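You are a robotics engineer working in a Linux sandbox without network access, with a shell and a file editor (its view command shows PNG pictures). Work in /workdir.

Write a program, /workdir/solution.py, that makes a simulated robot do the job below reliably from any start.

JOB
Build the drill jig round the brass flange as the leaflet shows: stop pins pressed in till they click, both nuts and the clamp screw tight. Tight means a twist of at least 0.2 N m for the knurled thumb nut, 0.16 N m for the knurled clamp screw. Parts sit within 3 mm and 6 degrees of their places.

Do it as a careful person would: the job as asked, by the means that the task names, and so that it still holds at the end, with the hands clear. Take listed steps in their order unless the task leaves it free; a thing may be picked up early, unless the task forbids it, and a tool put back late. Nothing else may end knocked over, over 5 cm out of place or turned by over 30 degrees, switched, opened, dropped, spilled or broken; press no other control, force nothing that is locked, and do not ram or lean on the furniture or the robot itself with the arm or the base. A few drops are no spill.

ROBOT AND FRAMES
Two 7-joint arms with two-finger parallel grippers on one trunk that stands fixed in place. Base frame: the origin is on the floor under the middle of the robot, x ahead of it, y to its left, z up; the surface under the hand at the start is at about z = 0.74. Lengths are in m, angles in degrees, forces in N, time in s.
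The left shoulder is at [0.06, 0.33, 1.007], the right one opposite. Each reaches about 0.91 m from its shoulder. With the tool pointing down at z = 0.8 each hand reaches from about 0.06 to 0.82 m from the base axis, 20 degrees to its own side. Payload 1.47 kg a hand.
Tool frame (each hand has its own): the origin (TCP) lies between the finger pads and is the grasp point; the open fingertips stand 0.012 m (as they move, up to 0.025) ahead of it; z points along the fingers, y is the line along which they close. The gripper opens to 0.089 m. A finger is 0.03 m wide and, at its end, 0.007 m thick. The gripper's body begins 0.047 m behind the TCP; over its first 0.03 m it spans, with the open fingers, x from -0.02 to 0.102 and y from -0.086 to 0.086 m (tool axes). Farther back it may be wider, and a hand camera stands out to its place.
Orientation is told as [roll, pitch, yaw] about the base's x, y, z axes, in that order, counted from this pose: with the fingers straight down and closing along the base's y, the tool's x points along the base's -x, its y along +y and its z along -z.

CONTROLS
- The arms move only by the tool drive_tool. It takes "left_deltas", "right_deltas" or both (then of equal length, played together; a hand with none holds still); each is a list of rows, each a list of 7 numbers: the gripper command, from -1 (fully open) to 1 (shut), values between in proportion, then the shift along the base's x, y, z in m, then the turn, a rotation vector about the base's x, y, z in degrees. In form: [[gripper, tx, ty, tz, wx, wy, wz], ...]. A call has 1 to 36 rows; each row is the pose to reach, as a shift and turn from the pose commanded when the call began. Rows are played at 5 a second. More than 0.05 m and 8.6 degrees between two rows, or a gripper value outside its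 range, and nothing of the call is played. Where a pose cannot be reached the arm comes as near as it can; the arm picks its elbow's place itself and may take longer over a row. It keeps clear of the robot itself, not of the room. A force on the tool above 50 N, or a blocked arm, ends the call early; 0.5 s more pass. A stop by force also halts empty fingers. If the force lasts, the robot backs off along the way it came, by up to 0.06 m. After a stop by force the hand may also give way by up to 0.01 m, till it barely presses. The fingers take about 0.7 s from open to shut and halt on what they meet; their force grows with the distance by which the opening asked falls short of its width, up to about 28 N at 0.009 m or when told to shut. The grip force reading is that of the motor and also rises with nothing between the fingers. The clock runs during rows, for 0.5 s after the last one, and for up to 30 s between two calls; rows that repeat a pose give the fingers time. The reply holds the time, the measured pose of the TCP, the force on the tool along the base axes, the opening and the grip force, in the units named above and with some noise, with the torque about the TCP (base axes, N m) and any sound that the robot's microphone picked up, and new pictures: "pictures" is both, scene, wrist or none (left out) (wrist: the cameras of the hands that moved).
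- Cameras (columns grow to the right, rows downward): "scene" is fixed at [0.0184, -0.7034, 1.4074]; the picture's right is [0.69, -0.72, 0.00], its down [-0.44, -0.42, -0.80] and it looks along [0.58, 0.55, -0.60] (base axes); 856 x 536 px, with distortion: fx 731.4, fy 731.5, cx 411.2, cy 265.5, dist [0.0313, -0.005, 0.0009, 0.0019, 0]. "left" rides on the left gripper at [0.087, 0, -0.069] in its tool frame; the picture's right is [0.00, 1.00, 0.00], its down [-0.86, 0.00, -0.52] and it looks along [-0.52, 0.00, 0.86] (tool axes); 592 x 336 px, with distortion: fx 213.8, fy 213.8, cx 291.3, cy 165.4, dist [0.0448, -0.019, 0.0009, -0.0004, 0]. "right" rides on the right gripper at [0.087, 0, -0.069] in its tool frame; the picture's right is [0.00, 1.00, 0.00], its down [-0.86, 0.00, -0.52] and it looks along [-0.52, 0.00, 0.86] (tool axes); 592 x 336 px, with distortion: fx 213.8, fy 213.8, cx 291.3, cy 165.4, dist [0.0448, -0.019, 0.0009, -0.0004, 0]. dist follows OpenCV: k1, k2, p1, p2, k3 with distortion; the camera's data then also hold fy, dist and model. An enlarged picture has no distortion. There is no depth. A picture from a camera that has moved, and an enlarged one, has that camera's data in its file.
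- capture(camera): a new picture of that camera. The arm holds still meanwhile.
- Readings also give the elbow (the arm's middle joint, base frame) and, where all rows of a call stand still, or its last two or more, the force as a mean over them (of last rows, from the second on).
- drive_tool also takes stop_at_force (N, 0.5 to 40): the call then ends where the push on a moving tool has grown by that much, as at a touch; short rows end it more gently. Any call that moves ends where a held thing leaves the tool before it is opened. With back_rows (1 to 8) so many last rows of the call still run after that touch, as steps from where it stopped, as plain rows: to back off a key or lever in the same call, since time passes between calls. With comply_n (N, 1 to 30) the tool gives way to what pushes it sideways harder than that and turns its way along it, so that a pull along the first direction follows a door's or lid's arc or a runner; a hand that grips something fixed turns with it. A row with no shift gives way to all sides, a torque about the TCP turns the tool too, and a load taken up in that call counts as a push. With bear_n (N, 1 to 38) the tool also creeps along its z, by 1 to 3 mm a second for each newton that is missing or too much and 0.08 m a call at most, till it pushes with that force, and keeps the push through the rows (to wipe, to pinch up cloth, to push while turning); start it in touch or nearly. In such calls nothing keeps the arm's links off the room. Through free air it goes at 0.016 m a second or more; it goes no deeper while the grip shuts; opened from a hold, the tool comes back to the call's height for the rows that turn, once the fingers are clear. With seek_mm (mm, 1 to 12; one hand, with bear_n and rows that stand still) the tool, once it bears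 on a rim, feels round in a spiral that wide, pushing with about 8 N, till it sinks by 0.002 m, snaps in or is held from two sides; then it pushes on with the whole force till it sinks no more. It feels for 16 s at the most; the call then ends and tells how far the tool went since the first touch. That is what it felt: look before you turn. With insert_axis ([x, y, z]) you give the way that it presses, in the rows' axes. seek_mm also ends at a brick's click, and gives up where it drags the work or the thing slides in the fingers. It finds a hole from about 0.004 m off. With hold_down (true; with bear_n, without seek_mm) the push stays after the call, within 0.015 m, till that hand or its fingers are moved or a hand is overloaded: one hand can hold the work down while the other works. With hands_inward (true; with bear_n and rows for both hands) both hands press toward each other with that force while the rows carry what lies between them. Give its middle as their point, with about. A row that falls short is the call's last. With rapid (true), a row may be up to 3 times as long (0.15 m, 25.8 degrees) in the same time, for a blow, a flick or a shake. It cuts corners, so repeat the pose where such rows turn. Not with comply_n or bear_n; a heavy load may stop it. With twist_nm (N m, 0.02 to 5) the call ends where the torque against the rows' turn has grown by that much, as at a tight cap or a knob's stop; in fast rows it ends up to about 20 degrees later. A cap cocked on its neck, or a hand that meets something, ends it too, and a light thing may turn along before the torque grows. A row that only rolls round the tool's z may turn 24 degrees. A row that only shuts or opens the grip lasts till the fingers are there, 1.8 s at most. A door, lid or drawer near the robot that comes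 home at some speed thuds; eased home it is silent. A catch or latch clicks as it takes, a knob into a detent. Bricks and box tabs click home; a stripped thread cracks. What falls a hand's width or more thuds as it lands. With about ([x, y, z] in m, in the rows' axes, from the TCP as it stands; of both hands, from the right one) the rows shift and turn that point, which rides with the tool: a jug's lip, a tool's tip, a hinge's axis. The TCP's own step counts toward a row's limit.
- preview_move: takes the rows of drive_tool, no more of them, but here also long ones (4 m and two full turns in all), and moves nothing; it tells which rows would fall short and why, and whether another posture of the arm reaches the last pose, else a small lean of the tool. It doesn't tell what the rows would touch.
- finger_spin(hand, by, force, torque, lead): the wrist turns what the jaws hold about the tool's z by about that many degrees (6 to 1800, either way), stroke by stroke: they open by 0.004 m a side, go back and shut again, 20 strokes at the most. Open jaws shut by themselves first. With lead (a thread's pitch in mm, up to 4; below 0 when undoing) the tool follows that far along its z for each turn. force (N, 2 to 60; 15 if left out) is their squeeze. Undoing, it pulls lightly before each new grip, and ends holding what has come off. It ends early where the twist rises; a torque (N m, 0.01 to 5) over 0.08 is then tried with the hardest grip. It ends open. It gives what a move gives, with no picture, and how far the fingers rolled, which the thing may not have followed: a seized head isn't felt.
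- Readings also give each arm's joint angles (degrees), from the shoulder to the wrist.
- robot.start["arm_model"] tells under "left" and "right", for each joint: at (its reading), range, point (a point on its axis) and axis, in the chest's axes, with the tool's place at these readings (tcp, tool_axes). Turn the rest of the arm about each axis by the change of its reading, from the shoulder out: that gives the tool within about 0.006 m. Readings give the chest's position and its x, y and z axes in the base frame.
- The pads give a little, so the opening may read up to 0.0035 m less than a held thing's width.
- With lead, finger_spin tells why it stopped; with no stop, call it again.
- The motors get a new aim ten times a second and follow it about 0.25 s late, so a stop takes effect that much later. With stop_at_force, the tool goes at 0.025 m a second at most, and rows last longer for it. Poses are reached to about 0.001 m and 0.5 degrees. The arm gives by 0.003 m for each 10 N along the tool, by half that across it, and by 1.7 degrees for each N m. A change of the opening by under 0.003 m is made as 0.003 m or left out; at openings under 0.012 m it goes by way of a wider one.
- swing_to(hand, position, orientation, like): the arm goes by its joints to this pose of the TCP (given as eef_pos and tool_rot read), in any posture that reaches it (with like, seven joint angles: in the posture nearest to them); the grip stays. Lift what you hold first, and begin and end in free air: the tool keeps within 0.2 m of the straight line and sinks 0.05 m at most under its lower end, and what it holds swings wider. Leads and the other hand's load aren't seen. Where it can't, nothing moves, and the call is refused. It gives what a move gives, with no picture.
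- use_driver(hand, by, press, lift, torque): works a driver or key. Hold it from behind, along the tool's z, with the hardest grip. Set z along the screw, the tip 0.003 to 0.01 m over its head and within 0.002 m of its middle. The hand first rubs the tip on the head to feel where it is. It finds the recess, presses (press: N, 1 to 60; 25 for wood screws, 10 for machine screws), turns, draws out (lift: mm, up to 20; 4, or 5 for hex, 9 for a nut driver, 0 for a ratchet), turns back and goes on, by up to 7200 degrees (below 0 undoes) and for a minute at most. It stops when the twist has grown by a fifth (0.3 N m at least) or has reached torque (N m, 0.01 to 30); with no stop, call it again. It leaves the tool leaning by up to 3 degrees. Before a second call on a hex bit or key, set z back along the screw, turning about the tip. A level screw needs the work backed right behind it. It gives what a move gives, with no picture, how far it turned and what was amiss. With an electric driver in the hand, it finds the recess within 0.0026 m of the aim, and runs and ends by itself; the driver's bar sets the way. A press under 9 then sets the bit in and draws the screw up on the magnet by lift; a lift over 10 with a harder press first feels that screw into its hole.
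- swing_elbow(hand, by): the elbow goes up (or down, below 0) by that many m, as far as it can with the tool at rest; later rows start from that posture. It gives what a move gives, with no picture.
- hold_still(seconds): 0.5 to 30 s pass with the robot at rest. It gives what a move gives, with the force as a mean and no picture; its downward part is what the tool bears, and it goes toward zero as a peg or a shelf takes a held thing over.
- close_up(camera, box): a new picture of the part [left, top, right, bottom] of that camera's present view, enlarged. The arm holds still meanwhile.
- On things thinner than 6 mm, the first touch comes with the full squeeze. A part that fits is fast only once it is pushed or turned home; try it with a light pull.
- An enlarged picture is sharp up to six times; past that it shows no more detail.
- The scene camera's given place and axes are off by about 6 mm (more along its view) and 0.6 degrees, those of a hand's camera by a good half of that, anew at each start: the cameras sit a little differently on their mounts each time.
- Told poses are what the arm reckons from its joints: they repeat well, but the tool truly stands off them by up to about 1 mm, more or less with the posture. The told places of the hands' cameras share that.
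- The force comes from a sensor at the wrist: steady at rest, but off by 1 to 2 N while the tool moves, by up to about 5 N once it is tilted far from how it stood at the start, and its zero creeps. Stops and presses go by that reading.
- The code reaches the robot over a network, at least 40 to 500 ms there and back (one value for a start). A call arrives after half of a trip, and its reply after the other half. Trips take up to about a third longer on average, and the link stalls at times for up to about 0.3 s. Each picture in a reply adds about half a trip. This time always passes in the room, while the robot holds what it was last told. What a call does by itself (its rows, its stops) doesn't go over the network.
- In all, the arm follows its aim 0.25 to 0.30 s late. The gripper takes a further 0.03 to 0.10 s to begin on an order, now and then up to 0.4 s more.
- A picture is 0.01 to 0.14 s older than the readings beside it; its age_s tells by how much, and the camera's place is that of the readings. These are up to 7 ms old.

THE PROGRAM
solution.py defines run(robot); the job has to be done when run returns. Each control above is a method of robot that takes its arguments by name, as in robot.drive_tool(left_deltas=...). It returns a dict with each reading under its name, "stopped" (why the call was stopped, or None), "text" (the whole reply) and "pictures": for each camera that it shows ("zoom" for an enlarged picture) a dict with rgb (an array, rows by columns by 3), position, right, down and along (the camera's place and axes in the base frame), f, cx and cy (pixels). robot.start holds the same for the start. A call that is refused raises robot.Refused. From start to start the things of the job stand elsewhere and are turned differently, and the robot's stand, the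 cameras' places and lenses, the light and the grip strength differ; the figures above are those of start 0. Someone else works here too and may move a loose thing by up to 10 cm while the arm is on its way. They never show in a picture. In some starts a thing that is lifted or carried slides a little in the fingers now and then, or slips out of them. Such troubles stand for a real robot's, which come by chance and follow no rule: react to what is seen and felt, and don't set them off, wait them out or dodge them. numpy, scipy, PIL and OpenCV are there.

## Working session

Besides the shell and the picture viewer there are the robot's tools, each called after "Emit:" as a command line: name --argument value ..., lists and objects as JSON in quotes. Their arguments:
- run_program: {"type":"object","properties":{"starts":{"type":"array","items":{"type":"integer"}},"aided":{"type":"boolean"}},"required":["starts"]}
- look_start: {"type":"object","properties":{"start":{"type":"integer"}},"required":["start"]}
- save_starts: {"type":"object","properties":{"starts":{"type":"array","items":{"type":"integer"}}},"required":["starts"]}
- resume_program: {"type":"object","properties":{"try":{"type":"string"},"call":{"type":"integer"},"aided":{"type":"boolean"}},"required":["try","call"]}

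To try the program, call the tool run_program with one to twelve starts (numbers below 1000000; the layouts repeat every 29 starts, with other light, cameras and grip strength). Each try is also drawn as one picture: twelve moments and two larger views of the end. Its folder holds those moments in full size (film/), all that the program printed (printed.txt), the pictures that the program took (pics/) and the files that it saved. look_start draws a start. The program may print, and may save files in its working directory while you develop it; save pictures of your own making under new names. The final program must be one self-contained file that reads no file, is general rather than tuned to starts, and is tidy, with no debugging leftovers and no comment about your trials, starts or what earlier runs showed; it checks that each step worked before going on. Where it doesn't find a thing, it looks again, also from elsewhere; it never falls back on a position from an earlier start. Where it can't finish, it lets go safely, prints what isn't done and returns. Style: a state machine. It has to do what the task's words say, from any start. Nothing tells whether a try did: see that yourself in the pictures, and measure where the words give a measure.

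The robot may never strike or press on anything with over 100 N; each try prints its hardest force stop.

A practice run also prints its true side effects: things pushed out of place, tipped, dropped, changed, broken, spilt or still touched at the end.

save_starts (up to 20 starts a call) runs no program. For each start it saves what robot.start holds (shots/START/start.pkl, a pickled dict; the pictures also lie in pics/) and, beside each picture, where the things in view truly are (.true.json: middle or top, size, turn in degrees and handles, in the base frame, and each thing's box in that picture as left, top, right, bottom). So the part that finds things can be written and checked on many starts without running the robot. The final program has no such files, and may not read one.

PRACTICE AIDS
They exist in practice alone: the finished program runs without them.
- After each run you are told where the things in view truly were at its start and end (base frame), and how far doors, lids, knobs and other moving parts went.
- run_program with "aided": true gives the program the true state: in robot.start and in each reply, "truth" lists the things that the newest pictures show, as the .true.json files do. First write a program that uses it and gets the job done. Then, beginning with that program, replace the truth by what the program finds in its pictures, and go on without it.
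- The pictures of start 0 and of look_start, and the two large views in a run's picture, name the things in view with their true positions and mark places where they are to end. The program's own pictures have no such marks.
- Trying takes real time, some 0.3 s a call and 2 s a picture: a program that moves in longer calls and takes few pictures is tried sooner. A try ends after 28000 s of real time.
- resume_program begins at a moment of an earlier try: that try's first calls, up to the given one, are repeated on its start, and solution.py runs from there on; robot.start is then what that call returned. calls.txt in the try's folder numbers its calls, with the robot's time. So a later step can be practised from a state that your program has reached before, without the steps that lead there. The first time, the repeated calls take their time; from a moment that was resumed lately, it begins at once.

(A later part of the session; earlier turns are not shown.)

```bash
cd /workdir && cat src/30_detect.py
```

```text
# ---------------------------------------------------------------- finding things

STUFF_OF = {'bar': 'steel', 'spigot': 'steel', 'pillar': 'steel', 'nut': 'steel', 'pad': 'steel', 'pin': 'red',
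            'bush': 'black', 'washer': 'brass', 'screw': 'brass', 'flange': 'brass', 'plate': 'blue', 'base': 'steel'}
TOPS = {'low tray': 18, 'high tray': 22, 'base': 18, 'flange': 16, 'plate': 10}
ON_A_TRAY = {'pad': (0, -5), 'washer': (0, 10), 'nut': (1.2,)}
PLAN_CORNER, PLAN_STEP, PLAN_SIZE = np.array([0.1, -0.75]), 0.0025, (384, 464)
FACETS = 6


def tones(rgb):
    """Redness, blueness and brightness, as logarithms."""
    red, green, blue = np.moveaxis(np.log(rgb.astype(np.float32) + 4), -1, 0)
    return np.stack([red - green, blue - green, green], axis=-1)


class Palette:
    """Sorts a camera's pixels by stuff. The commonest tone is the table's, which tells the cast and the brightness."""

    def __init__(self, views):
        samples = np.vstack([tones(view.rgb[::4, ::4]).reshape(-1, 3) for view in views])
        self.table = np.median(samples, axis=0)
        for radius in (0.3, 0.2, 0.1, 0.07, 0.07):
            self.table = np.median(samples[np.linalg.norm(samples[:, :2] - self.table[:2], axis=1) < radius], axis=0)
        red, blue, light = (samples - self.table).T
        self.shades, self.wood = np.arange(0, -1.5, -0.15), [0.0]
        for shade in self.shades[1:]:
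            alike = blue[(np.abs(light - shade) < 0.1) & (np.abs(red - 0.02) < 0.06) & (blue < 0.1)]
            self.wood.append(np.clip(np.median(alike) if len(alike) > 200 else -9, self.wood[-1] - 0.1, self.wood[-1]))

    def stuffs(self, view):
        """For each stuff, how much each pixel looks like it, from 0 to 255."""
        red, blue, light = np.moveaxis(tones(cv2.GaussianBlur(view.rgb, (0, 0), 1.0)) - self.table, -1, 0)
        yellow = np.interp(-light, -self.shades, self.wood) - blue

        def over(value, limit, soft):
            return np.clip(0.5 + (value - limit) / soft, 0, 1)

        def red_about(value, limit):
            """Where the red is clipped, it may truly be higher."""
            return over(-np.where(view.rgb[..., 0] > 248, red - value, np.abs(red - value)), -limit, 0.04)

        maps = {
            'steel': red_about(-0.16, 0.09) * over(-np.abs(blue - 0.28), -0.13, 0.06) * over(light, -0.85, 0.2),
            'brass': red_about(0.06, 0.06) * over(yellow, 0.19, 0.1) * over(light, -1.3, 0.3),
            'brown': over(red, 0.105, 0.04) * over(-red, -0.5, 0.2),
            'black': over(-light - 2.5 * np.maximum(red, -0.1), 1.05, 0.25) * over(red, -0.7, 0.2),
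            'red': over(red, 0.7, 0.3),
            'blue': over(-red, 0.9, 0.3),
        }
        return {name: (255 * likeness).astype(np.uint8) for name, likeness in maps.items()}


def edge_maps(view):
    """For a few directions across an edge, how clearly such an edge passes near each pixel, from 0 to 255."""
    right, down = (cv2.Sobel(view.smoothed, cv2.CV_32F, *order) / 8 for order in ((1, 0), (0, 1)))
    across = [np.linalg.norm(right * np.cos(a) + down * np.sin(a), axis=2) for a in np.arange(FACETS) * np.pi / FACETS]
    clear = [np.clip((change - across[k - FACETS // 2] - 0.06) / 0.45, 0, 1) for k, change in enumerate(across)]
    return np.stack([(255 * cv2.GaussianBlur(image, (0, 0), 1.0)).astype(np.uint8) for image in clear])


def covered(view, things, grow=0.0):
    """A mask of the pixels that the things cover."""
    mask, lens = np.zeros(view.rgb.shape[:2], np.uint8), inverse(view.camera)
    for thing in things:
        for solid in thing.shape.solids:
            points = apply(thing.T, solid.corners(grow))
            if apply(lens, points)[:, 2].min() > 0.015:
                cv2.fillConvexPoly(mask, cv2.convexHull(view.project(points).clip(-9999, 9999).round().astype(np.int32)), 1)
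    return mask > 0


def best_match(patches, yaws):
    """How well a pattern of (plan, weight, middle, half size in mm) fits at best, and its pose on the table."""
    best, side = (-np.inf, None), int(np.hypot(*PLAN_SIZE))
    for yaw in yaws:
        R = turn(UP, yaw)[:2, :2]
        rating = np.zeros((side, side), np.float32)
        origin = np.array(PLAN_SIZE) / 2 - R @ (side / 2, side / 2)
        for plan, weight, middle, half in patches:
            warp = np.column_stack([R, origin + R @ middle * MM / PLAN_STEP])
            turned_plan = cv2.warpAffine(plan, warp, (side, side), flags=cv2.INTER_LINEAR | cv2.WARP_INVERSE_MAP)
            rating += weight * cv2.blur(turned_plan, [int(v * MM / PLAN_STEP) * 2 + 1 for v in half])
        _, value, _, at = cv2.minMaxLoc(rating)
        if value > best[0]:
            best = (value, flat_pose([*((origin + R @ at) * PLAN_STEP + PLAN_CORNER), TABLE], yaw))
    return best


def stances(kind):
    """The turns in which a kind of part can rest."""
    for rest in RESTS[kind]:
        R = turn(*rest)
        if SHAPES[kind].round and abs(R[2, 2]) > 0.99:
            yield R
        else:
            whole = 180 if kind in REVERSIBLE or kind == 'plate' else 360
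            yield from (turn(UP, yaw) @ R for yaw in range(0, whole, 15 if SHAPES[kind].reach < 0.03 else 9))


def showing_stuff(part):
    """The points of a part that show its stuff; the sides of steel mirror the bench."""
    shape = part.shape
    if STUFF_OF[part.kind] != 'steel':
        return part.skin[::4]
    facing_up = shape.distance(shape.skin + 1.5 * MM * part.T[2, :3])
    return part.skin[facing_up > 0.8 * facing_up.max()]


def on_bench(spot, stuff):
    """Whether a place is one to search; the grey bench at the side looks like steel."""
    return 0.16 < spot[0] < 0.93 and (-0.62 if stuff == 'steel' else -0.7) < spot[1] < 0.3


def levels_under(place_at, kind, known):
    """The heights on which a kind of part may rest at a place, which is given as a function of the height."""
    levels = [TABLE]
    for thing in known:
        if thing.kind in TOPS and thing.axis[2] > 0.99:
            top = thing.T[2, 3] + TOPS[thing.kind] * MM
            if thing.gap(place_at(top)[None], 0.03) < 0.022:
                levels += [top + lift * MM for lift in (ON_A_TRAY.get(kind, [0]) if 'tray' in thing.kind else [0])]
    return levels


def settled(part, known):
    """The part set exactly into the rest and onto the level that it is near to, if there are such."""
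    foot, place = part.skin[:, 2].min(), part.middle[:2]
    calm = resting(part, place, foot, 0)
    if turn_between(part.T, calm.T) > (12 if part.kind == 'washer' else 6):
        return part
    rests = [stood_on(calm, level) for level in levels_under(lambda z: np.array([*place, z]), part.kind, known)]
    rest = min(rests, key=lambda rest: abs(rest.middle[2] - part.middle[2]))
    return rest if abs(rest.middle[2] - part.middle[2]) < 2.5 * MM or foot < TABLE else part


class Sighting:
    """Views of the bench in which things can be searched for."""

    def __init__(self, views):
        palettes = {side: Palette([view for view in views if view.side == side]) for side in {view.side for view in views}}
        self.views = views
        self.stuffs = {view: palettes[view.side].stuffs(view) for view in views}
        self.hidden = {view: covered(view, [view.hand], 0.001) for view in views}
        self.edges, self.plan = functools.cache(edge_maps), functools.cache(self.draw_plan)

    # ------------------------------------------------------------ large things

    def draw_plan(self, stuff, height):
        """How much of a stuff the views agree on at a height above the table, as a map from above."""
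        total, count = np.zeros((2, *PLAN_SIZE[::-1]), np.float32)
        columns, rows = np.meshgrid(*map(np.arange, PLAN_SIZE))
        for view in self.views:
            local = inverse(view.camera) @ pose([*PLAN_CORNER, TABLE + height])
            lens = np.array([[view.f, 0, view.centre[0]], [0, view.f, view.centre[1]], [0, 0, 1]])
            warp = lens @ local[:3, [0, 1, 3]] * (PLAN_STEP, PLAN_STEP, 1)
            ahead = warp[2, 0] * columns + warp[2, 1] * rows + warp[2, 2] > 0.02
            for total_of, image in ((count, 255), (total, self.stuffs[view][stuff])):
                image = np.where(self.hidden[view], 0, image).astype(np.float32)
                total_of += ahead * cv2.warpPerspective(image, warp, PLAN_SIZE, flags=cv2.INTER_LINEAR | cv2.WARP_INVERSE_MAP)
        return total / np.maximum(count, 128)

    def flat_fit(self, thing, blockers=()):
        return fit(thing, self.views, (8, 6, 4, 3, 2, 1.5), leeway((9, 9, 0.1), (0.05, 0.05, 5)), blockers)

    def guess_base(self):
        """The likeliest place of the base, by its steel top and its stripe; scored by how well they fit."""
        steel, stripe = self.plan('steel', 0.018), self.plan('brass', 0.018)
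        rating, T = best_match([(stripe, 1, (0, -42), (72, 4)), (steel, 1, (0, 7), (82, 40)),
                                (steel, -1, (0, 0), (105, 70))], range(0, 360, 5))
        return Thing('base', T, score=rating)

    def find_plate(self, known):
        """The blue plate, on its wooden rest, on the table or leaning."""
        blue = self.plan('blue', 0.026)
        rating, T = best_match([(blue, 1.5, (0, 0), (78, 26)), (blue, -1, (0, 0), (95, 43))], range(0, 180, 4))
        if rating < 0.5:
            return None
        leaflets = [thing for thing in known if thing.kind == 'leaflet']
        plate = max((self.flat_fit(Thing('plate', shifted(T, height * UP)), leaflets) for height in (0, 0.016)),
                    key=lambda plate: plate.score)
        leaning = [stood_on(Thing('plate', T @ pose(rotation=turn(*lean))), TABLE)
                   for lean in ((X_AXIS, 20), (X_AXIS, -20), (Y_AXIS, 8), (Y_AXIS, -8)) if plate.score < 0.45]
        others = [fit(other, self.views, (8, 6, 4, 3, 2, 1.5), leeway(9, 8), leaflets) for other in leaning]
        return max([plate, *others], key=lambda other: other.score - 0.08 * (other is not plate))

    def share(self, stuff, T, at, half, height):
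        """How much of a rectangle, given in mm in a frame on the table, shows a stuff at a height."""
        grid = np.array(list(itertools.product(*(np.linspace(a - h, a + h, 15) for a, h in zip(at, half)), [0])))
        u, v = np.clip((apply(T, grid * MM)[:, :2] - PLAN_CORNER) / PLAN_STEP, 0, np.array(PLAN_SIZE) - 1).astype(int).T
        return self.plan(stuff, height)[v, u].mean()

    def identify_board(self, T):
        """The rack is told from a tray by its red and blue gauges, and its near end by its dies."""
        ends = [T, T @ flat_pose((0, 0, 0), 180)]
        T = max(ends, key=lambda end: self.share('steel', end, (-55, 0), (15, 15), 0.042))
        gauges = min(self.share(stuff, T, (3, y), (18, 12), 0.07) for stuff, y in (('red', 26), ('blue', -26)))
        kinds = ['rack'] if gauges > 0.03 else ['low tray', 'high tray']
        return max((self.flat_fit(Thing(kind, T @ pose((x * MM, 0, 0)))) for kind in kinds for x in (-12, 0, 12)),
                   key=lambda board: board.score)

    def find_boards(self):
        """The brown trays and the tool rack."""
        brown, boards = self.plan('brown', 0.02).copy(), []
        for _ in range(4):
            rating, T = best_match([(brown, 1.5, (0, 0), (142, 54)), (brown, -1, (0, 0), (160, 75))], range(-90, 90, 4))
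            if rating < 0.45:
                break
            boards.append(self.identify_board(T))
            ring = apply(T, [(x, y, 0) for x, y in ((0.15, 0.065), (-0.15, 0.065), (-0.15, -0.065), (0.15, -0.065))])
            cv2.fillConvexPoly(brown, ((ring[:, :2] - PLAN_CORNER) / PLAN_STEP).astype(np.int32), 0.0)
        return boards

    def find_leaflet(self):
        """The leaflet of this job, by the straight foot of its pale sheet."""
        pale = np.maximum(self.plan('steel', 0.002), self.plan('blue', 0.002))
        rating, T = best_match([(pale, 1, (8, 0), (5, 208)), (pale, -1, (-10, 0), (5, 230)),
                                (pale, -0.1, (8, 232), (5, 15)), (pale, -0.1, (8, -232), (5, 15))], range(-40, 41, 2))
        return [leaflet_at(T)] if rating > 0.5 else []

    def find_fixtures(self):
        """The trays, the rack and both leaflets."""
        boards = self.find_boards()
        others = [leaflet_at(board.T @ pose((0.175, 0.205, 0))) for board in boards if board.kind == 'rack']
        return boards + self.find_leaflet() + others

    # ------------------------------------------------------------ small parts

    def blobs(self, stuff, masked):
        """The patches of a stuff on the bench that the things don't account for: (area, view, pixel), the largest first."""
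        found, leaflets = [], [thing.T for thing in masked if thing.kind == 'leaflet']
        for view in self.views:
            mask = (self.stuffs[view][stuff] > 128) & ~self.hidden[view] & ~covered(view, masked, 0.0015)
            scale = view.scale(view.on_level(view.size / 2, TABLE)) * MM
            width = np.ones([max(2, int((4 if stuff == 'black' else 2) * scale))] * 2, np.uint8)
            mask = cv2.morphologyEx(mask.astype(np.uint8), cv2.MORPH_OPEN, width)
            _, _, boxes, middles = cv2.connectedComponentsWithStats(mask)
            for (left, top, wide, high, count), pixel in zip(boxes[1:], middles[1:]):
                spot = view.on_level(pixel, TABLE + 0.015)
                area = count / (view.scale(spot) * MM) ** 2
                whole = view.holds(np.array([[left, top], [left + wide, top + high]]), 2).all()
                behind = any(abs(y) < 0.21 and z < -0.005 for _, y, z in (apply(inverse(T), spot) for T in leaflets))
                if 45 < area < (7500 if stuff == 'brass' else 1900) and on_bench(spot, stuff) and not behind:
                    found.append((area * (1 if whole else 0.3), view, pixel))
        return sorted(found, key=lambda blob: -blob[0])

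    def placed(self, part, view, pixel, level):
        """The part stood on a level so that its stuff shows at a pixel."""
        part = stood_on(part, level)
        anchor = showing_stuff(part).mean(0)
        return part.at(shifted(part.T, view.on_level(pixel, anchor[2]) - anchor))

    def slid(self, part):
        """The part slid a little to where the views' edges and stuff bear it out best; scored by that."""
        steps = np.arange(-24, 24.1, 2) if part.kind == 'flange' else np.arange(-9, 9.1, 1.5)
        shifts = np.array(list(itertools.product(steps, steps, [0]))) * MM
        edges, stuff, count, views = np.zeros(len(shifts)), np.zeros(len(shifts)), 0, 0
        surface = showing_stuff(part)
        for view in self.views:
            if view.holds(view.project(part.middle), 4):
                _, pixels, normals = view.outline(part, margin=0)
                every = len(pixels) // 50 + 1
                facets = np.round(np.arctan2(*normals[::every].T[::-1]) * FACETS / np.pi).astype(int) % FACETS
                moves = view.project(part.middle + shifts) - view.project(part.middle)
                spots = [pixels[::every], view.project(surface[::len(surface) // 16 + 1])]
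                (u, v), (su, sv) = (np.clip(at + moves[:, None] + 0.5, 0, view.size - 1).astype(int).transpose(2, 0, 1)
                                    for at in spots)
                if len(pixels):
                    edges += self.edges(view)[facets, v, u].sum(1) * every / 255
                    stuff += self.stuffs[view][STUFF_OF[part.kind]][sv, su].mean(1) / 255
                    count, views = count + len(pixels), views + 1
        rating = edges / (count + 30) * np.sqrt(stuff / max(views, 1))
        return Thing(part.kind, shifted(part.T, shifts[rating.argmax()]), score=rating.max())

    def judged(self, part, known):
        """The part fitted to the views, and scored by its edges and its stuff in each of them."""
        part = fit(part, self.views, (2.5, 2, 1.5, 1), leeway(3, 6), known)
        scores, weights = [0.0], [15]
        for view in self.views:
            count = len(view.outline(part, known)[0]) if view.sees(part) else 0
            if count > 15:
                own = fit(part, [view], (2, 1.5, 1), leeway(1.0, 0.3), known)
                points = showing_stuff(own)
                pixels = view.project(points[view.unblocked(points, known)])
                u, v = pixels[view.holds(pixels)].round().astype(int).T
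                stuff = self.stuffs[view][STUFF_OF[part.kind]][v, u].mean() / 255 if len(u) > 3 else 0.5
                scores.append(own.score * min(1.0, stuff / (0.25 if part.kind == 'screw' else 0.5)))
                weights.append(count)
        part.score = np.average(scores, weights=weights)
        return part

    def identify(self, view, pixel, area, kinds, known, effort):
        """The part that accounts best for a patch; the effort is how many level guesses are also tried leaning."""
        guesses = []
        for kind in kinds:
            if area < 4 * (SHAPES[kind].reach / MM) ** 2 and (area > 200 or kind != 'flange'):
                levels = levels_under(lambda z: view.on_level(pixel, z + 0.005), kind, known)
                guesses += [self.slid(self.placed(Thing(kind, pose(rotation=R)), view, pixel, level))
                            for R in stances(kind) for level in levels]
        guesses.sort(key=lambda guess: -guess.score)
        if not guesses or guesses[0].score < 0.13:
            return None
        best = max((self.judged(guess, known) for guess in guesses[:4]), key=lambda part: part.score)
        if (0.2 if area < 1500 else 0) < best.score < 0.62:
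            leaning = [self.slid(self.placed(guess.at(pose(rotation=turn(turn(UP, way)[0], lean) @ guess.T[:3, :3])),
                                             view, pixel, guess.skin[:, 2].min() if k % 5 == 4 else TABLE))
                       for k, guess in enumerate(guesses[:effort]) for way in range(0, 360, 45) for lean in (15, 32, 48)]
            leaning.sort(key=lambda guess: -guess.score)
            others = [self.judged(guess, known) for guess in leaning[:2 + effort // 4] if guess.score > 0.9 * guesses[0].score]
            best = max([best, *others], key=lambda part: part.score - 0.03 * (part is not best))
        return best

    def candidates(self, kinds, known, thorough):
        """The parts of these kinds that account for patches among the known things."""
        found = []
        for stuff in ('red', 'black', 'brass', 'steel'):
            alike = [kind for kind in kinds if STUFF_OF[kind] == stuff]
            masked = [thing for thing in known if 'tray' not in thing.kind and
                      (not thorough or STUFF_OF.get(thing.kind, stuff) == stuff)]
            tried = []
            for area, view, pixel in self.blobs(stuff, masked + found)[:25] if alike else []:
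                eye, ray, spot = view.camera[:3, 3], view.rays(pixel[None]), view.on_level(pixel, TABLE + 0.015)
                sure = [part for part in found if part.score > 0.55]
                if sum(np.linalg.norm(spot - other) < 0.015 for other in tried) < 2 and \
                        all(np.isinf(part.entry(eye, ray, 0.002)[0]) for part in sure):
                    tried.append(spot)
                    part = self.identify(view, pixel, area, alike, known + sure, 15 if thorough else 4)
                    log('blob', stuff, area, spot, part and (part.kind, round(part.score, 2), part.middle))
                    found += [part] if part and part.score > 0.38 else []
        return found

    def find_parts(self, wanted, known, guesses=(), doubts=()):
        """Parts for a list of kinds: first the guesses, then what is plain to see, then whatever is likeliest.

        A part counts for less where one has been missed before.
        """
        def merit(part):
            return part.score - 0.12 * sum(np.linalg.norm(part.middle - spot) < 0.015 for spot in doubts)

        wanted, parts = list(wanted), []
        searches = [(0.55, lambda kinds: [self.judged(guess, known) for guess in guesses if guess.kind in kinds]),
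                    (0.5, lambda kinds: self.candidates(kinds, known + parts, False)),
                    (0.15, lambda kinds: self.candidates(kinds, known + parts, True))]
        for least, search in searches:
            for part in sorted(search(sorted(set(wanted))), key=merit, reverse=True):
                if part.kind in wanted and merit(part) > least and \
                        all(other.gap(part.skin, 0.001) > -0.003 for other in parts):
                    wanted.remove(part.kind)
                    parts.append(part)
        return [settled(part, known) for part in parts]
```

```bash
cd /workdir && cat src/40_arm.py
```

```text
# ---------------------------------------------------------------- the arms

DOWN = np.diag([-1.0, 1.0, -1.0])
LENS = pose((0.087, 0, -0.069), np.array([[0, 1, 0], [-0.856, 0, -0.517], [-0.517, 0, 0.856]]).T)
SHUT = 0.0


class Trouble(Exception):
    """A step has not gone as planned; `place` is where to look for the reason."""

    def __init__(self, reason, place=None):
        super().__init__(reason)
        self.place = place


def facing_down(position, yaw):
    return pose(position, turn(UP, yaw) @ DOWN)


class Chain:
    """An arm's joints, as the robot describes them."""

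    def __init__(self, model, chest):
        self.at, self.limits = np.array(model['at']), np.array(model['range'])
        self.points, self.axes = apply(chest, model['point']), np.array(model['axis']) @ chest[:3, :3].T
        self.tool = chest @ pose(model['tcp'], frame(model['tool_axes'][2], model['tool_axes'][0]))
        self.shoulder = self.points[0]

    def forward(self, joints):
        T, points, axes = np.eye(4), [], []
        for point, axis, degrees in zip(self.points, self.axes, joints - self.at):
            points.append(apply(T, point))
            axes.append(T[:3, :3] @ axis)
            R = turn(axis, degrees)
            T = T @ pose(point - R @ point, R)
        return T @ self.tool, np.array(points), np.array(axes)

    def bearing(self, position):
        return np.degrees(np.arctan2(position[1] - self.shoulder[1], position[0] - self.shoulder[0]))

    def solve(self, tool):
        """The joint angles, elbow up, that reach a pose with room to spare; None if there are none."""
        wrist = tool[:3, 3] - 0.247 * tool[:3, 2]
        if not 0.25 < np.linalg.norm(wrist - self.shoulder) < 0.723:
            return None
        joints = np.array([self.bearing(wrist) * self.axes[0][2], 20, 0, 85, 0, 75, 0], float)
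        free = [0, 1, 3, 4, 5, 6]
        for _ in range(25):
            T, points, axes = self.forward(joints)
            tilt = np.cross(T[:3, 2], tool[:3, 2])
            roll = np.arctan2(T[:3, 1] @ tool[:3, 0], T[:3, 0] @ tool[:3, 0])
            error = np.concatenate([tool[:3, 3] - T[:3, 3], 0.25 * (tilt + roll * T[:3, 2])])
            if np.abs(error).max() < 5e-4:
                joints[6] = wrapped(joints[6])
                easy = joints[3] > 35 and joints[5] > -25 and abs(joints[4]) < 120 and abs(joints[6]) < 160
                return joints if easy and (np.abs(joints - self.limits.mean(1)) < np.ptp(self.limits, 1) / 2 - 8).all() \
                    else None
            slopes = np.hstack([np.cross(axes, T[:3, 3] - points), 0.25 * axes])[free].T
            step = np.degrees(np.linalg.solve(slopes.T @ slopes + 1e-4 * np.eye(6), slopes.T @ error))
            step[:5] *= min(1.0, 30 / max(np.abs(step[:5]).max(), 1e-9))
            joints[free] += step
            joints[3] = max(joints[3], 30)
        return None


def blend(a, b, share, roll=0.0):
    """A pose between two others; the tool rolls about its z the way round that is nearest to `roll` degrees."""
    swing = unit(np.cross(a[:3, 2], b[:3, 2])) * np.radians(angle(a[:3, 2], b[:3, 2]))
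    left = (cv2.Rodrigues(swing)[0] @ a[:3, :3]).T @ b[:3, :3]
    roll += wrapped(yaw_of(left) - roll)
    return pose(a[:3, 3] + share * (b[:3, 3] - a[:3, 3]),
                cv2.Rodrigues(swing * share)[0] @ a[:3, :3] @ turn(UP, roll * share))


def between(a, b, step, roll=0.0):
    """Evenly spaced poses that lead from one pose to another, short enough to be rows."""
    turning = 100 * turn_between(a, blend(a, b, 0.01, roll))
    count = int(max(1, np.ceil(np.linalg.norm(b[:3, 3] - a[:3, 3]) / step), np.ceil(turning / 8)))
    return [blend(a, b, (k + 1) / count, roll) for k in range(count)]


class Arm:
    """One arm with its hand and camera.

    `load` is what it holds, placed in the tool's frame, and `pinch` the grip; `failed` lists poses of grips that failed.
    """

    def __init__(self, rig, side):
        self.rig, self.side, self.load, self.pinch, self.failed = rig, side, None, None, []
        start = rig.robot.start
        chest = pose(start['chest position'], np.array(start['chest axes']).T)
        self.chain = Chain(start['arm_model'][side], chest)
        self.asked, self.aim, self.aims = self.opening, self.tool, 1

    def read(self, name):
        return np.array(self.rig.reading[f'{self.side}_{name}'], float)

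    @property
    def tool(self):
        return pose(self.read('eef_pos'), Rotation.from_euler('xyz', self.read('tool_rot'), True).as_matrix() @ DOWN)

    @property
    def opening(self):
        return float(self.read('gripper_width'))

    @property
    def joints(self):
        return self.read('joint angles')

    @property
    def force(self):
        return self.read('ft_force')

    @property
    def hand(self):
        return hand_at(self.tool, self.opening)

    @property
    def held(self):
        return self.load.at(self.tool @ self.load.T)

    @property
    def has_lost_load(self):
        return self.load is not None and self.opening < self.pinch.width - 0.005

    def rows(self, poses):
        """The poses as rows, whose turns count on past a half turn."""
        grip, rows, last = float(np.clip(1 - 2 * self.asked / FULL_OPENING, -1, 1)), [], np.zeros(3)
        for T in poses:
            short = np.degrees(rotvec(T[:3, :3] @ self.aim[:3, :3].T))
            last = min(short, short - 360 * unit(short), key=lambda turning: np.linalg.norm(turning - last))
            rows.append([grip, *(T[:3, 3] - self.aim[:3, 3]).tolist(), *last.tolist()])
        return {self.side + '_deltas': rows}

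    def drive(self, poses, free=True, **options):
        """Plays the poses as rows. Returns why the robot stopped on the way, if it did."""
        while poses:
            part = poses[:1] + list(itertools.takewhile(lambda T: turn_between(self.aim, T) < 170, poses[1:36]))
            reply = self.rig.call('drive_tool', pictures='none', **self.rows(part), **options)
            stopped = reply['stopped'] or ('out of reach' if 'out of reach' in reply['text'] else None)
            if stopped:
                self.forget_aim()
                return stopped
            self.aim, poses = part[-1], poses[len(part):]
        if free:
            self.aims = min(self.aims + 1, 5)
            self.aim = blend(self.aim, self.tool, 1 / self.aims)
        return None

    def forget_aim(self):
        """Rows count from the commanded pose, which isn't told; the mean of the next readings gives it back."""
        self.aim, self.aims = self.tool, 0

    def can_drive(self, poses):
        every = int(np.ceil(len(poses) / 36))
        return 'fall short' not in self.rig.call('preview_move', **self.rows(poses[::-1][::every][::-1]))['text']

    def slide(self, goal, step=0.02, **options):
        return self.drive(between(self.aim, goal, step), **options)

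    def swing(self, goal):
        self.rig.call('swing_to', hand=self.side, position=goal[:3, 3].tolist(), like=self.chain.solve(goal).tolist(),
                      orientation=Rotation.from_matrix(goal[:3, :3] @ DOWN).as_euler('xyz', True).tolist())
        self.forget_aim()

    def grip(self, opening):
        self.asked = opening
        self.drive([self.aim], free=False)

    def zoom(self, points, margin=0.0):
        """An enlarged picture that shows the points with a margin round them."""
        local = apply(inverse(self.tool @ LENS), points)
        pixels = 213.8 * local[:, :2] / np.maximum(local[:, 2:], 0.02) + (291.3, 165.4)
        whole = np.array([592.0, 336.0])
        span = np.ptp(pixels, 0) + 2 * 213.8 * margin / max(local[:, 2].mean(), 0.02)
        half = whole / 2 * np.clip((span / whole).max(), 1 / 6, 0.9)
        middle = np.clip((pixels.min(0) + pixels.max(0)) / 2, half, whole - half)
        return self.view(self.close_up([*(middle - half), *(middle + half)]))

    def overview(self):
        """An enlarged picture of all that lies under the hand."""
        return self.view(stitched([self.close_up((u, v, u + 197, v + 112)) for v in (0, 108) for u in (98, 292)]))

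    def close_up(self, box):
        return self.rig.call('close_up', camera=self.side, box=[float(v) for v in box])['pictures']['zoom']

    def view(self, picture):
        return View(picture, self.rig.corrections, self.side, self.hand)


class Rig:
    """The robot with its newest readings."""

    def __init__(self, robot):
        self.robot, self.reading, self.clicks = robot, robot.start, 0
        self.corrections = {'left': np.eye(4), 'right': np.eye(4)}
        self.left, self.right = Arm(self, 'left'), Arm(self, 'right')

    def call(self, control, **arguments):
        try:
            reply = getattr(self.robot, control)(**arguments)
        except self.robot.Refused as refusal:
            raise Trouble(f'{control} was refused: {refusal}') from refusal
        if 'right_eef_pos' in reply:
            self.reading = reply
        self.clicks += 'snap' in reply['text']
        return reply
```

```bash
cd /workdir && cat src/50_plan.py
```

```text
# ---------------------------------------------------------------- grips, places and ways

# For each kind, in mm: the height of the fingertips on it when it is fitted, and the pinches that it offers as
# (closing axis, width, the pinched face's span along each of the other axes). The first pinch is the one for fitting.
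GRIPS = {
    'bar': (6, [(1, 10, (-20, 20), (0, 16)), (0, 40, (-5, 5), (0, 16)), (2, 16, (-20, 20), (-5, 5))]),
    'spigot': (20, [(1, 24, (0, 0), (10, 27.5)), (1, 11.8, (0, 0), (1, 10)), (2, 30, (-4, 4), (-4, 4))]),
    'pin': (24, [(1, 12, (0, 0), (10, 36.5)), (1, 7.8, (0, 0), (1, 10)), (2, 38, (-2.5, 2.5), (-2.5, 2.5))]),
    'flange': (6.5, [(0, 80, (-23, 23), (0, 16)), (1, 56, (-35, 35), (0, 16))]),
    'pad': (6, [(1, 32, (0, 0), (5, 13))]),
    'pillar': (23, [(1, 20, (0, 0), (0, 40)), (2, 40, (-7, 7), (-7, 7))]),
    'plate': (-1.1, [(1, 56, (-75, 75), (0, 10))]),
    'washer': (-1.5, [(1, 24, (0, 0), (0, 4))]),
    'nut': (9, [(1, 28, (0, 0), (10, 20)), (1, 16, (0, 0), (0, 10))]),
    'bush': (19, [(1, 21, (0, 0), (18, 27.2)), (1, 15, (0, 0), (1.3, 18)), (2, 28, (-5, 5), (-5, 5))]),
    'screw': (26, [(1, 28, (0, 0), (26, 36)), (1, 14, (0, 0), (13, 26)), (2, 36, (-2, 2), (-2, 2))]),
}
STANDOFF = 0.06
EASY = 7.0


class Grip:
    """The tool's pose in a part's frame, the width that it pinches and how wide it opens to get there."""

    def __init__(self, T, width, cost=0.0, opening=None):
        self.T, self.width, self.cost = T, width, cost
        self.opening = opening or min(FULL_OPENING, width + 0.014)


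def spins(shape, step):
    return [flat_pose((0, 0, 0), yaw) for yaw in range(0, 360, step if shape.round else 180)]


def fitting_grips(kind, step=15, higher=0.0, aside=0.0, skew=0.0):
    """The grips from above with which a part can be fitted. A part that is taken askew turns square to the pads."""
    tips, ((axis, width, _, _), *_) = GRIPS[kind]
    T = facing_down((0, 0, (tips + higher) * MM), 90 * (1 - axis)) @ pose((aside * MM, 0, 0), turn(X_AXIS, skew))
    T = backed(T, fingertip(width * MM))
    return [Grip(spin @ T, width * MM, higher) for spin in spins(SHAPES[kind], step)]


@functools.lru_cache(maxsize=None)
def other_grips(kind, giving):
    """Grips from all sides, in groups of like direction and offset. Those for giving leave room for a fitting grip."""
    shape, groups = SHAPES[kind], []
    taker = fitting_grips(kind)[0]
    in_the_way = np.vstack([shape.skin, hand_at(taker.T, taker.opening).skin]) if giving else shape.skin
    offsets = np.array(list(itertools.product(np.arange(-28, 29, 2), np.arange(-16, 27, 1.0))))
    sides = np.digitize(offsets[:, 0], (-25, -21, -17, -11, -7, 7, 11, 17, 21, 25))
    for axis, width, *spans in GRIPS[kind][1]:
        end_on, normal = axis == 2 and shape.round, np.eye(3)[axis]
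        if giving and end_on:
            continue
        spans = [np.unique(np.linspace(*span, 37 if (0, 0) in spans else 13)) for span in spans]
        spans.insert(axis, [shape.middle[axis] / MM])
        face = np.array(list(itertools.product(*spans)))
        beside = np.abs((in_the_way - shape.middle) @ normal) / MM - width / 2
        proud = in_the_way[(beside > 0.3) & (beside < 14)] / MM
        for closing, degrees in [(normal, 0), (-normal, 0)] if end_on else [(normal, a) for a in range(0, 360, 15)]:
            ahead = turn(closing, degrees) @ np.eye(3)[(axis + 1) % 3]
            across = np.cross(closing, ahead)
            plane = np.column_stack([across, ahead])
            touch, keep_off = face @ plane, np.unique((2 * proud @ plane).round(), axis=0) / 2
            tips = touch.mean(0) + offsets
            aside, behind = np.abs(touch[:, 0] - tips[:, :1]), tips[:, 1:] - touch[:, 1]
            held = (aside < 14) & (behind > 2) & (behind < 37) & (aside - behind < 10)
            blocked = (np.abs(keep_off[:, 0] - tips[:, :1]) < 17.8) & (np.abs(tips[:, 1:] - 29 - keep_off[:, 1]) < 30.5)
            count = np.maximum(held.sum(1), 1)
            centres = held @ touch / count[:, None]
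            spread = np.sqrt(np.maximum(held @ (touch ** 2).sum(1) / count - (centres ** 2).sum(1), 1e-6))
            costs = (2 + 0.25 * np.linalg.norm(centres - shape.middle @ plane / MM, axis=1)) / spread \
                + 0.2 * len(face) / count + np.abs(offsets - (0, 8)) @ (0.02, 0.005) + 0.5 * (axis == 2)
            origins = (tips * MM - (0, fingertip(width * MM))) @ plane.T + closing * (shape.middle @ closing)
            order = [k for k in np.argsort(costs) if spread[k] > 0.9 and not blocked[k].any()]
            groups += [[Grip(pose(origins[k], np.column_stack([across, closing, ahead])), width * MM, costs[k])
                        for k in order if sides[k] == side] for side in range(11)]
    return [group for group in groups if group]


def grips_in_place(part, giving):
    """The grips from all sides that a part offers as it lies, with the fingertips above what it lies on."""
    floor, grips = part.skin[:, 2].min() + 1.3 * MM, []
    turns = spins(part.shape, 15) if part.shape.round else [np.eye(4), None]
    for group, spin in itertools.product(other_grips(part.kind, giving), turns):
        before, after = (np.eye(4), flat_pose((0, 0, 0), 180)) if spin is None else (spin, np.eye(4))
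        R = (part.T @ before @ group[0].T @ after)[:3, :3]
        if R[2, 2] > -0.55 or abs(R[2, 1]) > 0.6:
            continue
        dip = 15.5 * MM * abs(R[2, 0]) + (group[0].opening / 2 + 7 * MM) * abs(R[2, 1]) - fingertip(group[0].width) * R[2, 2]
        row = (part.T @ before)[2]
        for above in (0, 4 * MM):
            grip = next((grip for grip in group if row @ grip.T[:, 3] - dip > floor + above), None)
            if grip:
                cost = grip.cost + angle(R[:, 2], -UP) / 40 + 3 * abs(R[2, 1])
                grips.append(Grip(before @ grip.T @ after, grip.width, cost))
            if not grip or row @ grip.T[:, 3] - dip > floor + 4 * MM:
                break
    return sorted(grips, key=lambda grip: grip.cost)


def ways_up(part):
    """The part with each end as its top that may be so; a round part's x axis is turned upward."""
    ends = [part.T]
    if part.kind in REVERSIBLE:
        ends.append(part.T @ pose(2 * part.shape.middle, turn((1, 0, 0), 180)))
        ends = [T for T in ends if T[2, 2] > -0.5]
    if part.shape.round:
        ends = [pose(T[:3, 3], frame(T[:3, 2], UP if abs(T[2, 2]) < 0.995 else (1, 0, 0))) for T in ends]
    return [part.at(T) for T in ends]


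def backed(tool, distance):
    return shifted(tool, -distance * tool[:3, 2])


def raised(T, height):
    return shifted(T, height * UP)


def gap(points, obstacles, enough):
    """The least distance of the points from the table and the obstacles, or `enough` if it is larger."""
    least = min(enough, points[:, 2].min() - TABLE)
    low, high = points.min(0), points.max(0)
    for thing in obstacles:
        middle = thing.middle
        if np.linalg.norm(middle - np.clip(middle, low, high)) < thing.shape.reach + enough:
            least = min(least, thing.gap(points, enough))
    return least


def strain(arm, tool):
    """How awkward a pose is for an arm; None if it can't take it."""
    joints = arm.chain.solve(tool)
    return None if joints is None else (joints[6] / 170) ** 2 + max(0.0, 65 - joints[3]) / 20 + max(0.0, 20 - joints[5]) / 15


def trial(arm, part, grip, obstacles):
    """The grip with its cost at the part's place, opening as wide as there is room; None if it won't do."""
    tool = part.T @ grip.T
    costs = strain(arm, tool) if gap(hand_at(tool, grip.width).skin, obstacles, 0.002) > 0.7 * MM else None
    if costs is None:
        return None
    for play, price in ((0.014, 0.0), (0.007, 1.0)):
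        opening = min(FULL_OPENING, grip.width + play)
        if min(gap(hand_at(backed(tool, back), opening).skin, obstacles, 0.002) for back in (0, 0.02, 0.04, STANDOFF)) > 0.7 * MM:
            if strain(arm, backed(tool, STANDOFF)) is None:
                return None
            room = gap(hand_at(raised(tool, 0.007), opening).skin, obstacles, 0.007)
            failures = sum(np.linalg.norm(T[:3, 3] - tool[:3, 3]) < 0.012 and turn_between(T, tool) < 20 for T in arm.failed)
            return Grip(grip.T, grip.width, grip.cost + costs + price + (0.007 - room) / 0.003 + 4 * failures, opening)
    return None


def usable(arm, part, grips, obstacles, most):
    """The first few of the grips that the arm can take, the cheapest first."""
    tried = (trial(arm, part, grip, obstacles) for grip in grips)
    return sorted(itertools.islice(filter(None, tried), most), key=lambda grip: grip.cost)


class Errand:
    """A way to bring a part on: to its seat, to a meeting of the hands, or to a spot on the table."""

    def __init__(self, arm, part, grip, cost, meeting=None, taking=None, spot=None):
        self.arm, self.part, self.grip, self.cost = arm, part, grip, cost
        self.meeting, self.taking, self.spot = meeting, taking, spot


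def direct_errand(rig, part, obstacles):
    variants = [(0, 0, 0), (2.3, 0, 0)]
    if part.kind == 'plate':
        variants += [(0, aside, skew) for skew in (0, 3.5, -3.5, 7, -7) for aside in (0, 18, -18)]
    for variant in variants:
        errands = [Errand(rig.right, end, grip, grip.cost) for end in ways_up(part) if end.axis[2] > 0.55
                   for grip in usable(rig.right, end, fitting_grips(part.kind, 15, *variant), obstacles, 24)]
        if errands:
            return min(errands, key=lambda errand: errand.cost)
    return None


def find_meeting(rig, part, giving, obstacles):
    """A pose of the part in free air where the right hand can take it from the left, and the grip for that."""
    giver = hand_at(giving.T, giving.width)
    takings = [grip for grip in fitting_grips(part.kind, 90)
               if giver.gap(hand_at(grip.T, grip.opening).skin, 0.002) > 0.8 * MM
               and giver.gap(hand_at(backed(grip.T, 0.012), grip.opening).skin, 0.012) > (0.008 if part.shape.round else 0)]
    for height, x, y in itertools.product((0.84, 0.88, 0.92), (0.40, 0.46), (0.03, -0.04)):
        found = []
        for taking in takings:
            left, right = giving.T[:3, 2], taking.T[:3, 2]
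            own = frame(left - right, left + right if angle(left, right) < 170 else taking.T[:3, 0])
            for lean, swing in itertools.product((0, 20, -20), (0, -30)):
                R = turn(X_AXIS, lean) @ turn(Y_AXIS, swing) @ frame((0, -1, 0), -UP) @ own.T
                T = pose((x, y, height) - R @ part.shape.middle, R)
                tools = [(rig.left, T @ giving.T), (rig.right, T @ taking.T), (rig.right, backed(T @ taking.T, STANDOFF))]
                costs = [strain(arm, tool) for arm, tool in tools]
                if None not in costs and all(gap(hand_at(tool, 0.05).skin, obstacles, 0.03) > 0.025 for _, tool in tools):
                    found.append((sum(costs), T, taking))
                    break
        if found:
            return min(found, key=lambda entry: entry[0])[1:]
    return None


def giving_errand(rig, part, obstacles):
    choices = [(grip, end) for end in ways_up(part)
               for grip in usable(rig.left, end, grips_in_place(end, True), obstacles, 8)]
    for grip, end in sorted(choices, key=lambda choice: choice[0].cost)[:6]:
        meeting = find_meeting(rig, end, grip, obstacles)
        if meeting:
            return Errand(rig.left, end, grip, 3 + grip.cost, *meeting)
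    return None


def easy_errand(rig, part, obstacles):
    errand = direct_errand(rig, part, obstacles) or giving_errand(rig, part, obstacles)
    return errand if errand and errand.cost < EASY else None


def free_spots(part, obstacles):
    """Places on the bare table within reach of both hands, the roomiest first."""
    spots = []
    for x, y in itertools.product(np.arange(0.31, 0.66, 0.025), np.arange(-0.33, 0.2, 0.025)):
        room = min(thing.gap(np.array([[x, y, TABLE + 0.01]]), 0.14) for thing in obstacles) - part.shape.reach
        if room > 0.022:
            spots.append((min(room, 0.05) - 0.08 * np.hypot(x - 0.42, y + 0.02), x, y))
    chosen = []
    for _, x, y in sorted(spots, reverse=True):
        if all(np.hypot(x - a, y - b) > 0.05 for a, b in chosen):
            chosen.append((x, y))
    return chosen


def relay_errand(rig, part, obstacles):
    """A way to set a part down elsewhere, if possible so that it can be fitted from there."""
    part = ways_up(part)[0]
    grips = grips_in_place(resting(part, (0, 0), TABLE, 0), False)
    choices = [(grip, arm) for arm in (rig.right, rig.left) for grip in usable(arm, part, grips, obstacles, 10)]
    choices.sort(key=lambda choice: choice[0].cost)
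    fallback = None
    for x, y in free_spots(part, obstacles)[:6] if choices else []:
        for yaw in (0, 90, 270, 180, 45, 315, 135, 225):
            there = resting(part, (x, y), TABLE, yaw)
            grip, arm = next(((grip, arm) for grip, arm in choices if trial(arm, there, grip, obstacles)), (None, None))
            if grip and easy_errand(rig, there, obstacles):
                return Errand(arm, part, grip, 5.5 + grip.cost, spot=there.T)
            if grip and fallback is None and np.hypot(*(there.middle - part.middle)[:2]) > 0.1:
                fallback = Errand(arm, part, grip, 12 + grip.cost, spot=there.T)
    return fallback


def best_errand(rig, parts, bench):
    """The cheapest way to bring one of the parts on, and that part; simple ways are tried first."""
    found = []
    for planner in (direct_errand, giving_errand, relay_errand):
        errands = [(planner(rig, part, bench.obstacles(part)), part) for part in parts]
        found += [entry for entry in errands if entry[0]]
        if any(errand.cost < EASY for errand, _ in found):
            break
    return min(found, key=lambda entry: entry[0].cost, default=(None, None))


def aside_errand(arm, obstacles, attempt):
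    """A way to put a load down on the bare table, if possible in one of its rests; each attempt has its own spot."""
    part = arm.load.at(facing_down((0, 0, 0), 0) @ arm.load.T)
    grip, spots = Grip(inverse(arm.load.T), arm.pinch.width), free_spots(part, obstacles)
    spots = spots[attempt % 3:] + spots[:attempt % 3]
    for at_rest, (x, y), yaw in itertools.product((True, False), spots[:6], range(0, 360, 45)):
        there = part.at(flat_pose((x, y, 0), yaw) @ part.T)
        there = resting(there, (x, y), TABLE, 0) if at_rest else stood_on(there, TABLE)
        if trial(arm, there.at(raised(there.T, 0.004)), grip, obstacles):
            return Errand(arm, there, grip, 0, spot=there.T)
    raise Trouble(f'there is no room to put the {part.kind} down')


def stands_near(arm, spot, short):
    """Two poses from which a hand's camera sees a spot, with the hand short of it by a distance."""
    way = spot[:2] - arm.chain.shoulder[:2]
    place = arm.chain.shoulder[:2] + unit(way) * np.clip(np.linalg.norm(way) - short, 0.3, 0.64)
    return [facing_down((*place, 0.93), arm.chain.bearing(place) + yaw) for yaw in (35, -45)]


def route(arm, goal, obstacles, opening):
    """Rows that take the hand and its load to a pose: up, across above whatever is in the way, and down."""
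    joints = arm.chain.solve(goal)
    sense = np.sign(arm.chain.axes[6] @ arm.chain.tool[:3, 2])
    roll = 0.0 if joints is None else (joints[6] - arm.joints[6]) * sense
    points = hand_at(np.eye(4), opening).skin[::3]
    if arm.load:
        points = np.vstack([points, arm.load.skin])

    def lifted(T, level):
        """The pose raised to a level, and drawn in toward the shoulder if the arm wouldn't reach it otherwise."""
        high, inward = raised(T, level - apply(T, points)[:, 2].min()), unit((arm.chain.shoulder - T[:3, 3]) * (1, 1, 0))
        drawn = (shifted(high, inward * distance) for distance in (0, 0.01, 0.02, 0.035))
        return next((other for other in drawn if arm.chain.solve(other) is not None), high) if high[2, 3] > T[2, 3] else T

    def clear(poses, margin):
        return all(gap(apply(T, points), obstacles, margin) >= margin for T in poses)

    start = arm.aim
    if np.linalg.norm(goal[:3, 3] - start[:3, 3]) < 0.08 and clear(between(start, goal, 0.01, roll), 0.008):
        return between(start, goal, 0.03, roll)
    halfway = blend(start, goal, 0.5, roll)
    hub = pose([0.4, halfway[1, 3], halfway[2, 3]], halfway[:3, :3])
    for via in ([], [hub]):
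        for level in TABLE + np.array([0.07, 0.09, 0.11, 0.14, 0.18, 0.23]):
            stops = [lifted(T, level) for T in [start, *via, goal]]
            legs = list(itertools.pairwise(stops))
            if all(clear(between(a, b, 0.02, roll / len(legs)), 0.012) for a, b in legs):
                rows = between(start, stops[0], 0.03) + [stops[0]] if stops[0][2, 3] > start[2, 3] + 0.003 else []
                rows += [T for a, b in legs for T in between(a, b, 0.045, roll / len(legs))]
                return rows + ([stops[-1]] + between(stops[-1], goal, 0.03) if stops[-1][2, 3] > goal[2, 3] else [])
    raise Trouble('there is no clear way for the hand')
```

```bash
cd /workdir && cat src/60_bench.py
```

```text
# ---------------------------------------------------------------- the jig and the bench

class Seat:
    """A part's place: on which fitted thing, where on it in mm, and how far above it the part first engages."""

    def __init__(self, name, kind, on, at, entry):
        self.name, self.kind, self.on = name, kind, on
        self.T, self.entry = pose(np.array(at) * MM), entry * MM


SEATS = [
    *(Seat(f'rest bar {k + 1}', 'bar', 'base', (0, y, 14), 4) for k, y in enumerate((19.55, -19.55))),
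    Seat('spigot', 'spigot', 'base', (0, 0, 8), 10),
    *(Seat(f'stop pin {k + 1}', 'pin', 'base', (x, 34.9, 8), 10) for k, x in enumerate((20, -20))),
    Seat('flange', 'flange', 'base', (0, 0, 30), 16),
    Seat('clamp pad', 'pad', 'flange', (0, 0, 11), 5),
    *(Seat(f'pillar {k + 1}', 'pillar', 'base', (x, 0, 18), 62) for k, x in enumerate((66, -66))),
    Seat('bush plate', 'plate', 'base', (0, 0, 58), 22),
    *(Seat(f'washer {k + 1}', 'washer', 'base', (x, 0, 68), 12) for k, x in enumerate((66, -66))),
    *(Seat(f'thumb nut {k + 1}', 'nut', 'base', (x, 0, 72), 8) for k, x in enumerate((66, -66))),
    *(Seat(f'drill bush {k + 1}', 'bush', 'bush plate', (x, y, -8), 18)
      for k, (x, y) in enumerate(itertools.product((26, -26), (13, -13)))),
    Seat('clamp screw', 'screw', 'bush plate', (0, 0, -3), 13),
]
PITCH, TIGHT = 1.25, {'nut': 0.3, 'screw': 0.25}
PUSH_FITS = {'pin', 'spigot', 'bush'}


class Bench:
    """What is known to be where. Fitted parts are placed in the frame of the base, and so follow it."""

    def __init__(self):
        self.base, self.fitted, self.fixtures, self.loose, self.doubts = None, {}, [], [], []

    def mounted(self, base):
        return [part.at(base.T @ part.T) for part in self.fitted.values()]

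    @property
    def jig(self):
        return [self.base, *self.mounted(self.base)] if self.base else []

    def obstacles(self, but=None):
        return self.jig + self.fixtures + [part for part in self.loose if part is not but]

    def pose_of(self, seat):
        return self.base.T @ (seat.T if seat.on == 'base' else self.fitted[seat.on].T @ seat.T)

    def offset(self, part, seat):
        """How far a part is from a seat: to the side, upward, and in degrees."""
        seated = part.at(self.pose_of(seat))
        shift, tilt = part.middle - seated.middle, angle(part.axis, UP)
        tilt = min(tilt, 180 - tilt) if part.kind in REVERSIBLE else tilt
        twist = 0 if part.shape.round else abs(wrapped(yaw_of(part.T) - yaw_of(seated.T), 180))
        return np.hypot(*shift[:2]), shift[2], max(tilt, twist)

    def replace(self, part, seen):
        self.loose[self.loose.index(part)] = seen
        return seen

    def mount(self, part, seat):
        self.loose.remove(part)
        T = pose([*part.middle[:2], self.pose_of(seat)[2, 3]], frame(UP, part.T[:3, 0]))
        self.fitted[seat.name] = part.at(inverse(self.base.T) @ T)

    def measure_jig(self, views, seat, blockers):
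        """Measures the base anew, and the part that a seat is on."""
        base = fit(self.base, views, COARSE + FINE, leeway((2, 2, 0.1), (0.05, 0.05, 2)), self.jig[1:] + blockers)
        if base.score < 0.5:
            wide = fit(self.base, views, (8, 6, 4, *COARSE, *FINE), leeway((8, 8, 0.1), (0.05, 0.05, 5)), self.jig[1:] + blockers)
            base = max(base, wide, key=lambda found: found.score)
        log('base', departure(base.T, self.base.T, base.shape), base.score, view=views[-1] if base.score < 0.55 else None, things=[base])
        if base.score < 0.33:
            raise Trouble('the base is not where it was', base.middle)
        self.base = base
        if seat.on != 'base':
            holder, *others = sorted(self.mounted(base), key=lambda part: part.kind != self.fitted[seat.on].kind)
            seen = fit(holder, views, (2, *FINE), leeway((0.7, 0.7, 0.2), (0.1, 0.1, 1)), others + blockers)
            log('holder', departure(seen.T, holder.T, seen.shape), seen.score)
            if seen.score > 0.4:
                self.fitted[seat.on] = seen.at(inverse(base.T) @ seen.T)

    def locate_base(self, sighting):
        guess = sighting.guess_base()
        if not self.fitted and guess.score > 0.85:
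            self.base = sighting.flat_fit(guess)
            return
        found = [sighting.flat_fit(base, self.mounted(base)) for base in ([self.base, guess] if self.base else [])]
        base = max(found, key=lambda base: base.score, default=None)
        log('bases', [base.score for base in found])
        if base is None or base.score < 0.22:
            raise Trouble('the base is not to be seen', guess.middle)
        self.base = base

    def locate_parts(self, sighting, seats):
        """Finds the fixtures, and the parts for the seats; the first of these may be in its seat already."""
        if len(self.fixtures) < 5:
            self.fixtures = [thing for thing in self.fixtures if thing.kind == 'rest'] + sighting.find_fixtures()
        wanted, seat = [seat.kind for seat in seats], seats[0]
        guesses = self.loose + [Thing(seat.kind, raised(self.pose_of(seat), lift))
                                for lift in np.arange(0, seat.entry + MM, 4 * MM)]
        plate = sighting.find_plate(self.fixtures) if 'plate' in wanted else None
        plates = [plate] if plate and plate.score > 0.25 else []
        if plates and abs(plate.T[2, 3] - TABLE - 0.016) < MM and all(thing.kind != 'rest' for thing in self.fixtures):
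            self.fixtures.append(Thing('rest', plate.T))
        wanted = [kind for kind in wanted if kind != 'plate' or not plates]
        self.loose = plates + sighting.find_parts(wanted, self.jig + self.fixtures + plates, guesses, self.doubts)
        log('found', [(part.kind, part.middle.round(3).tolist(), round(angle(part.axis, UP)), round(float(part.score), 2)) for part in self.loose])
```

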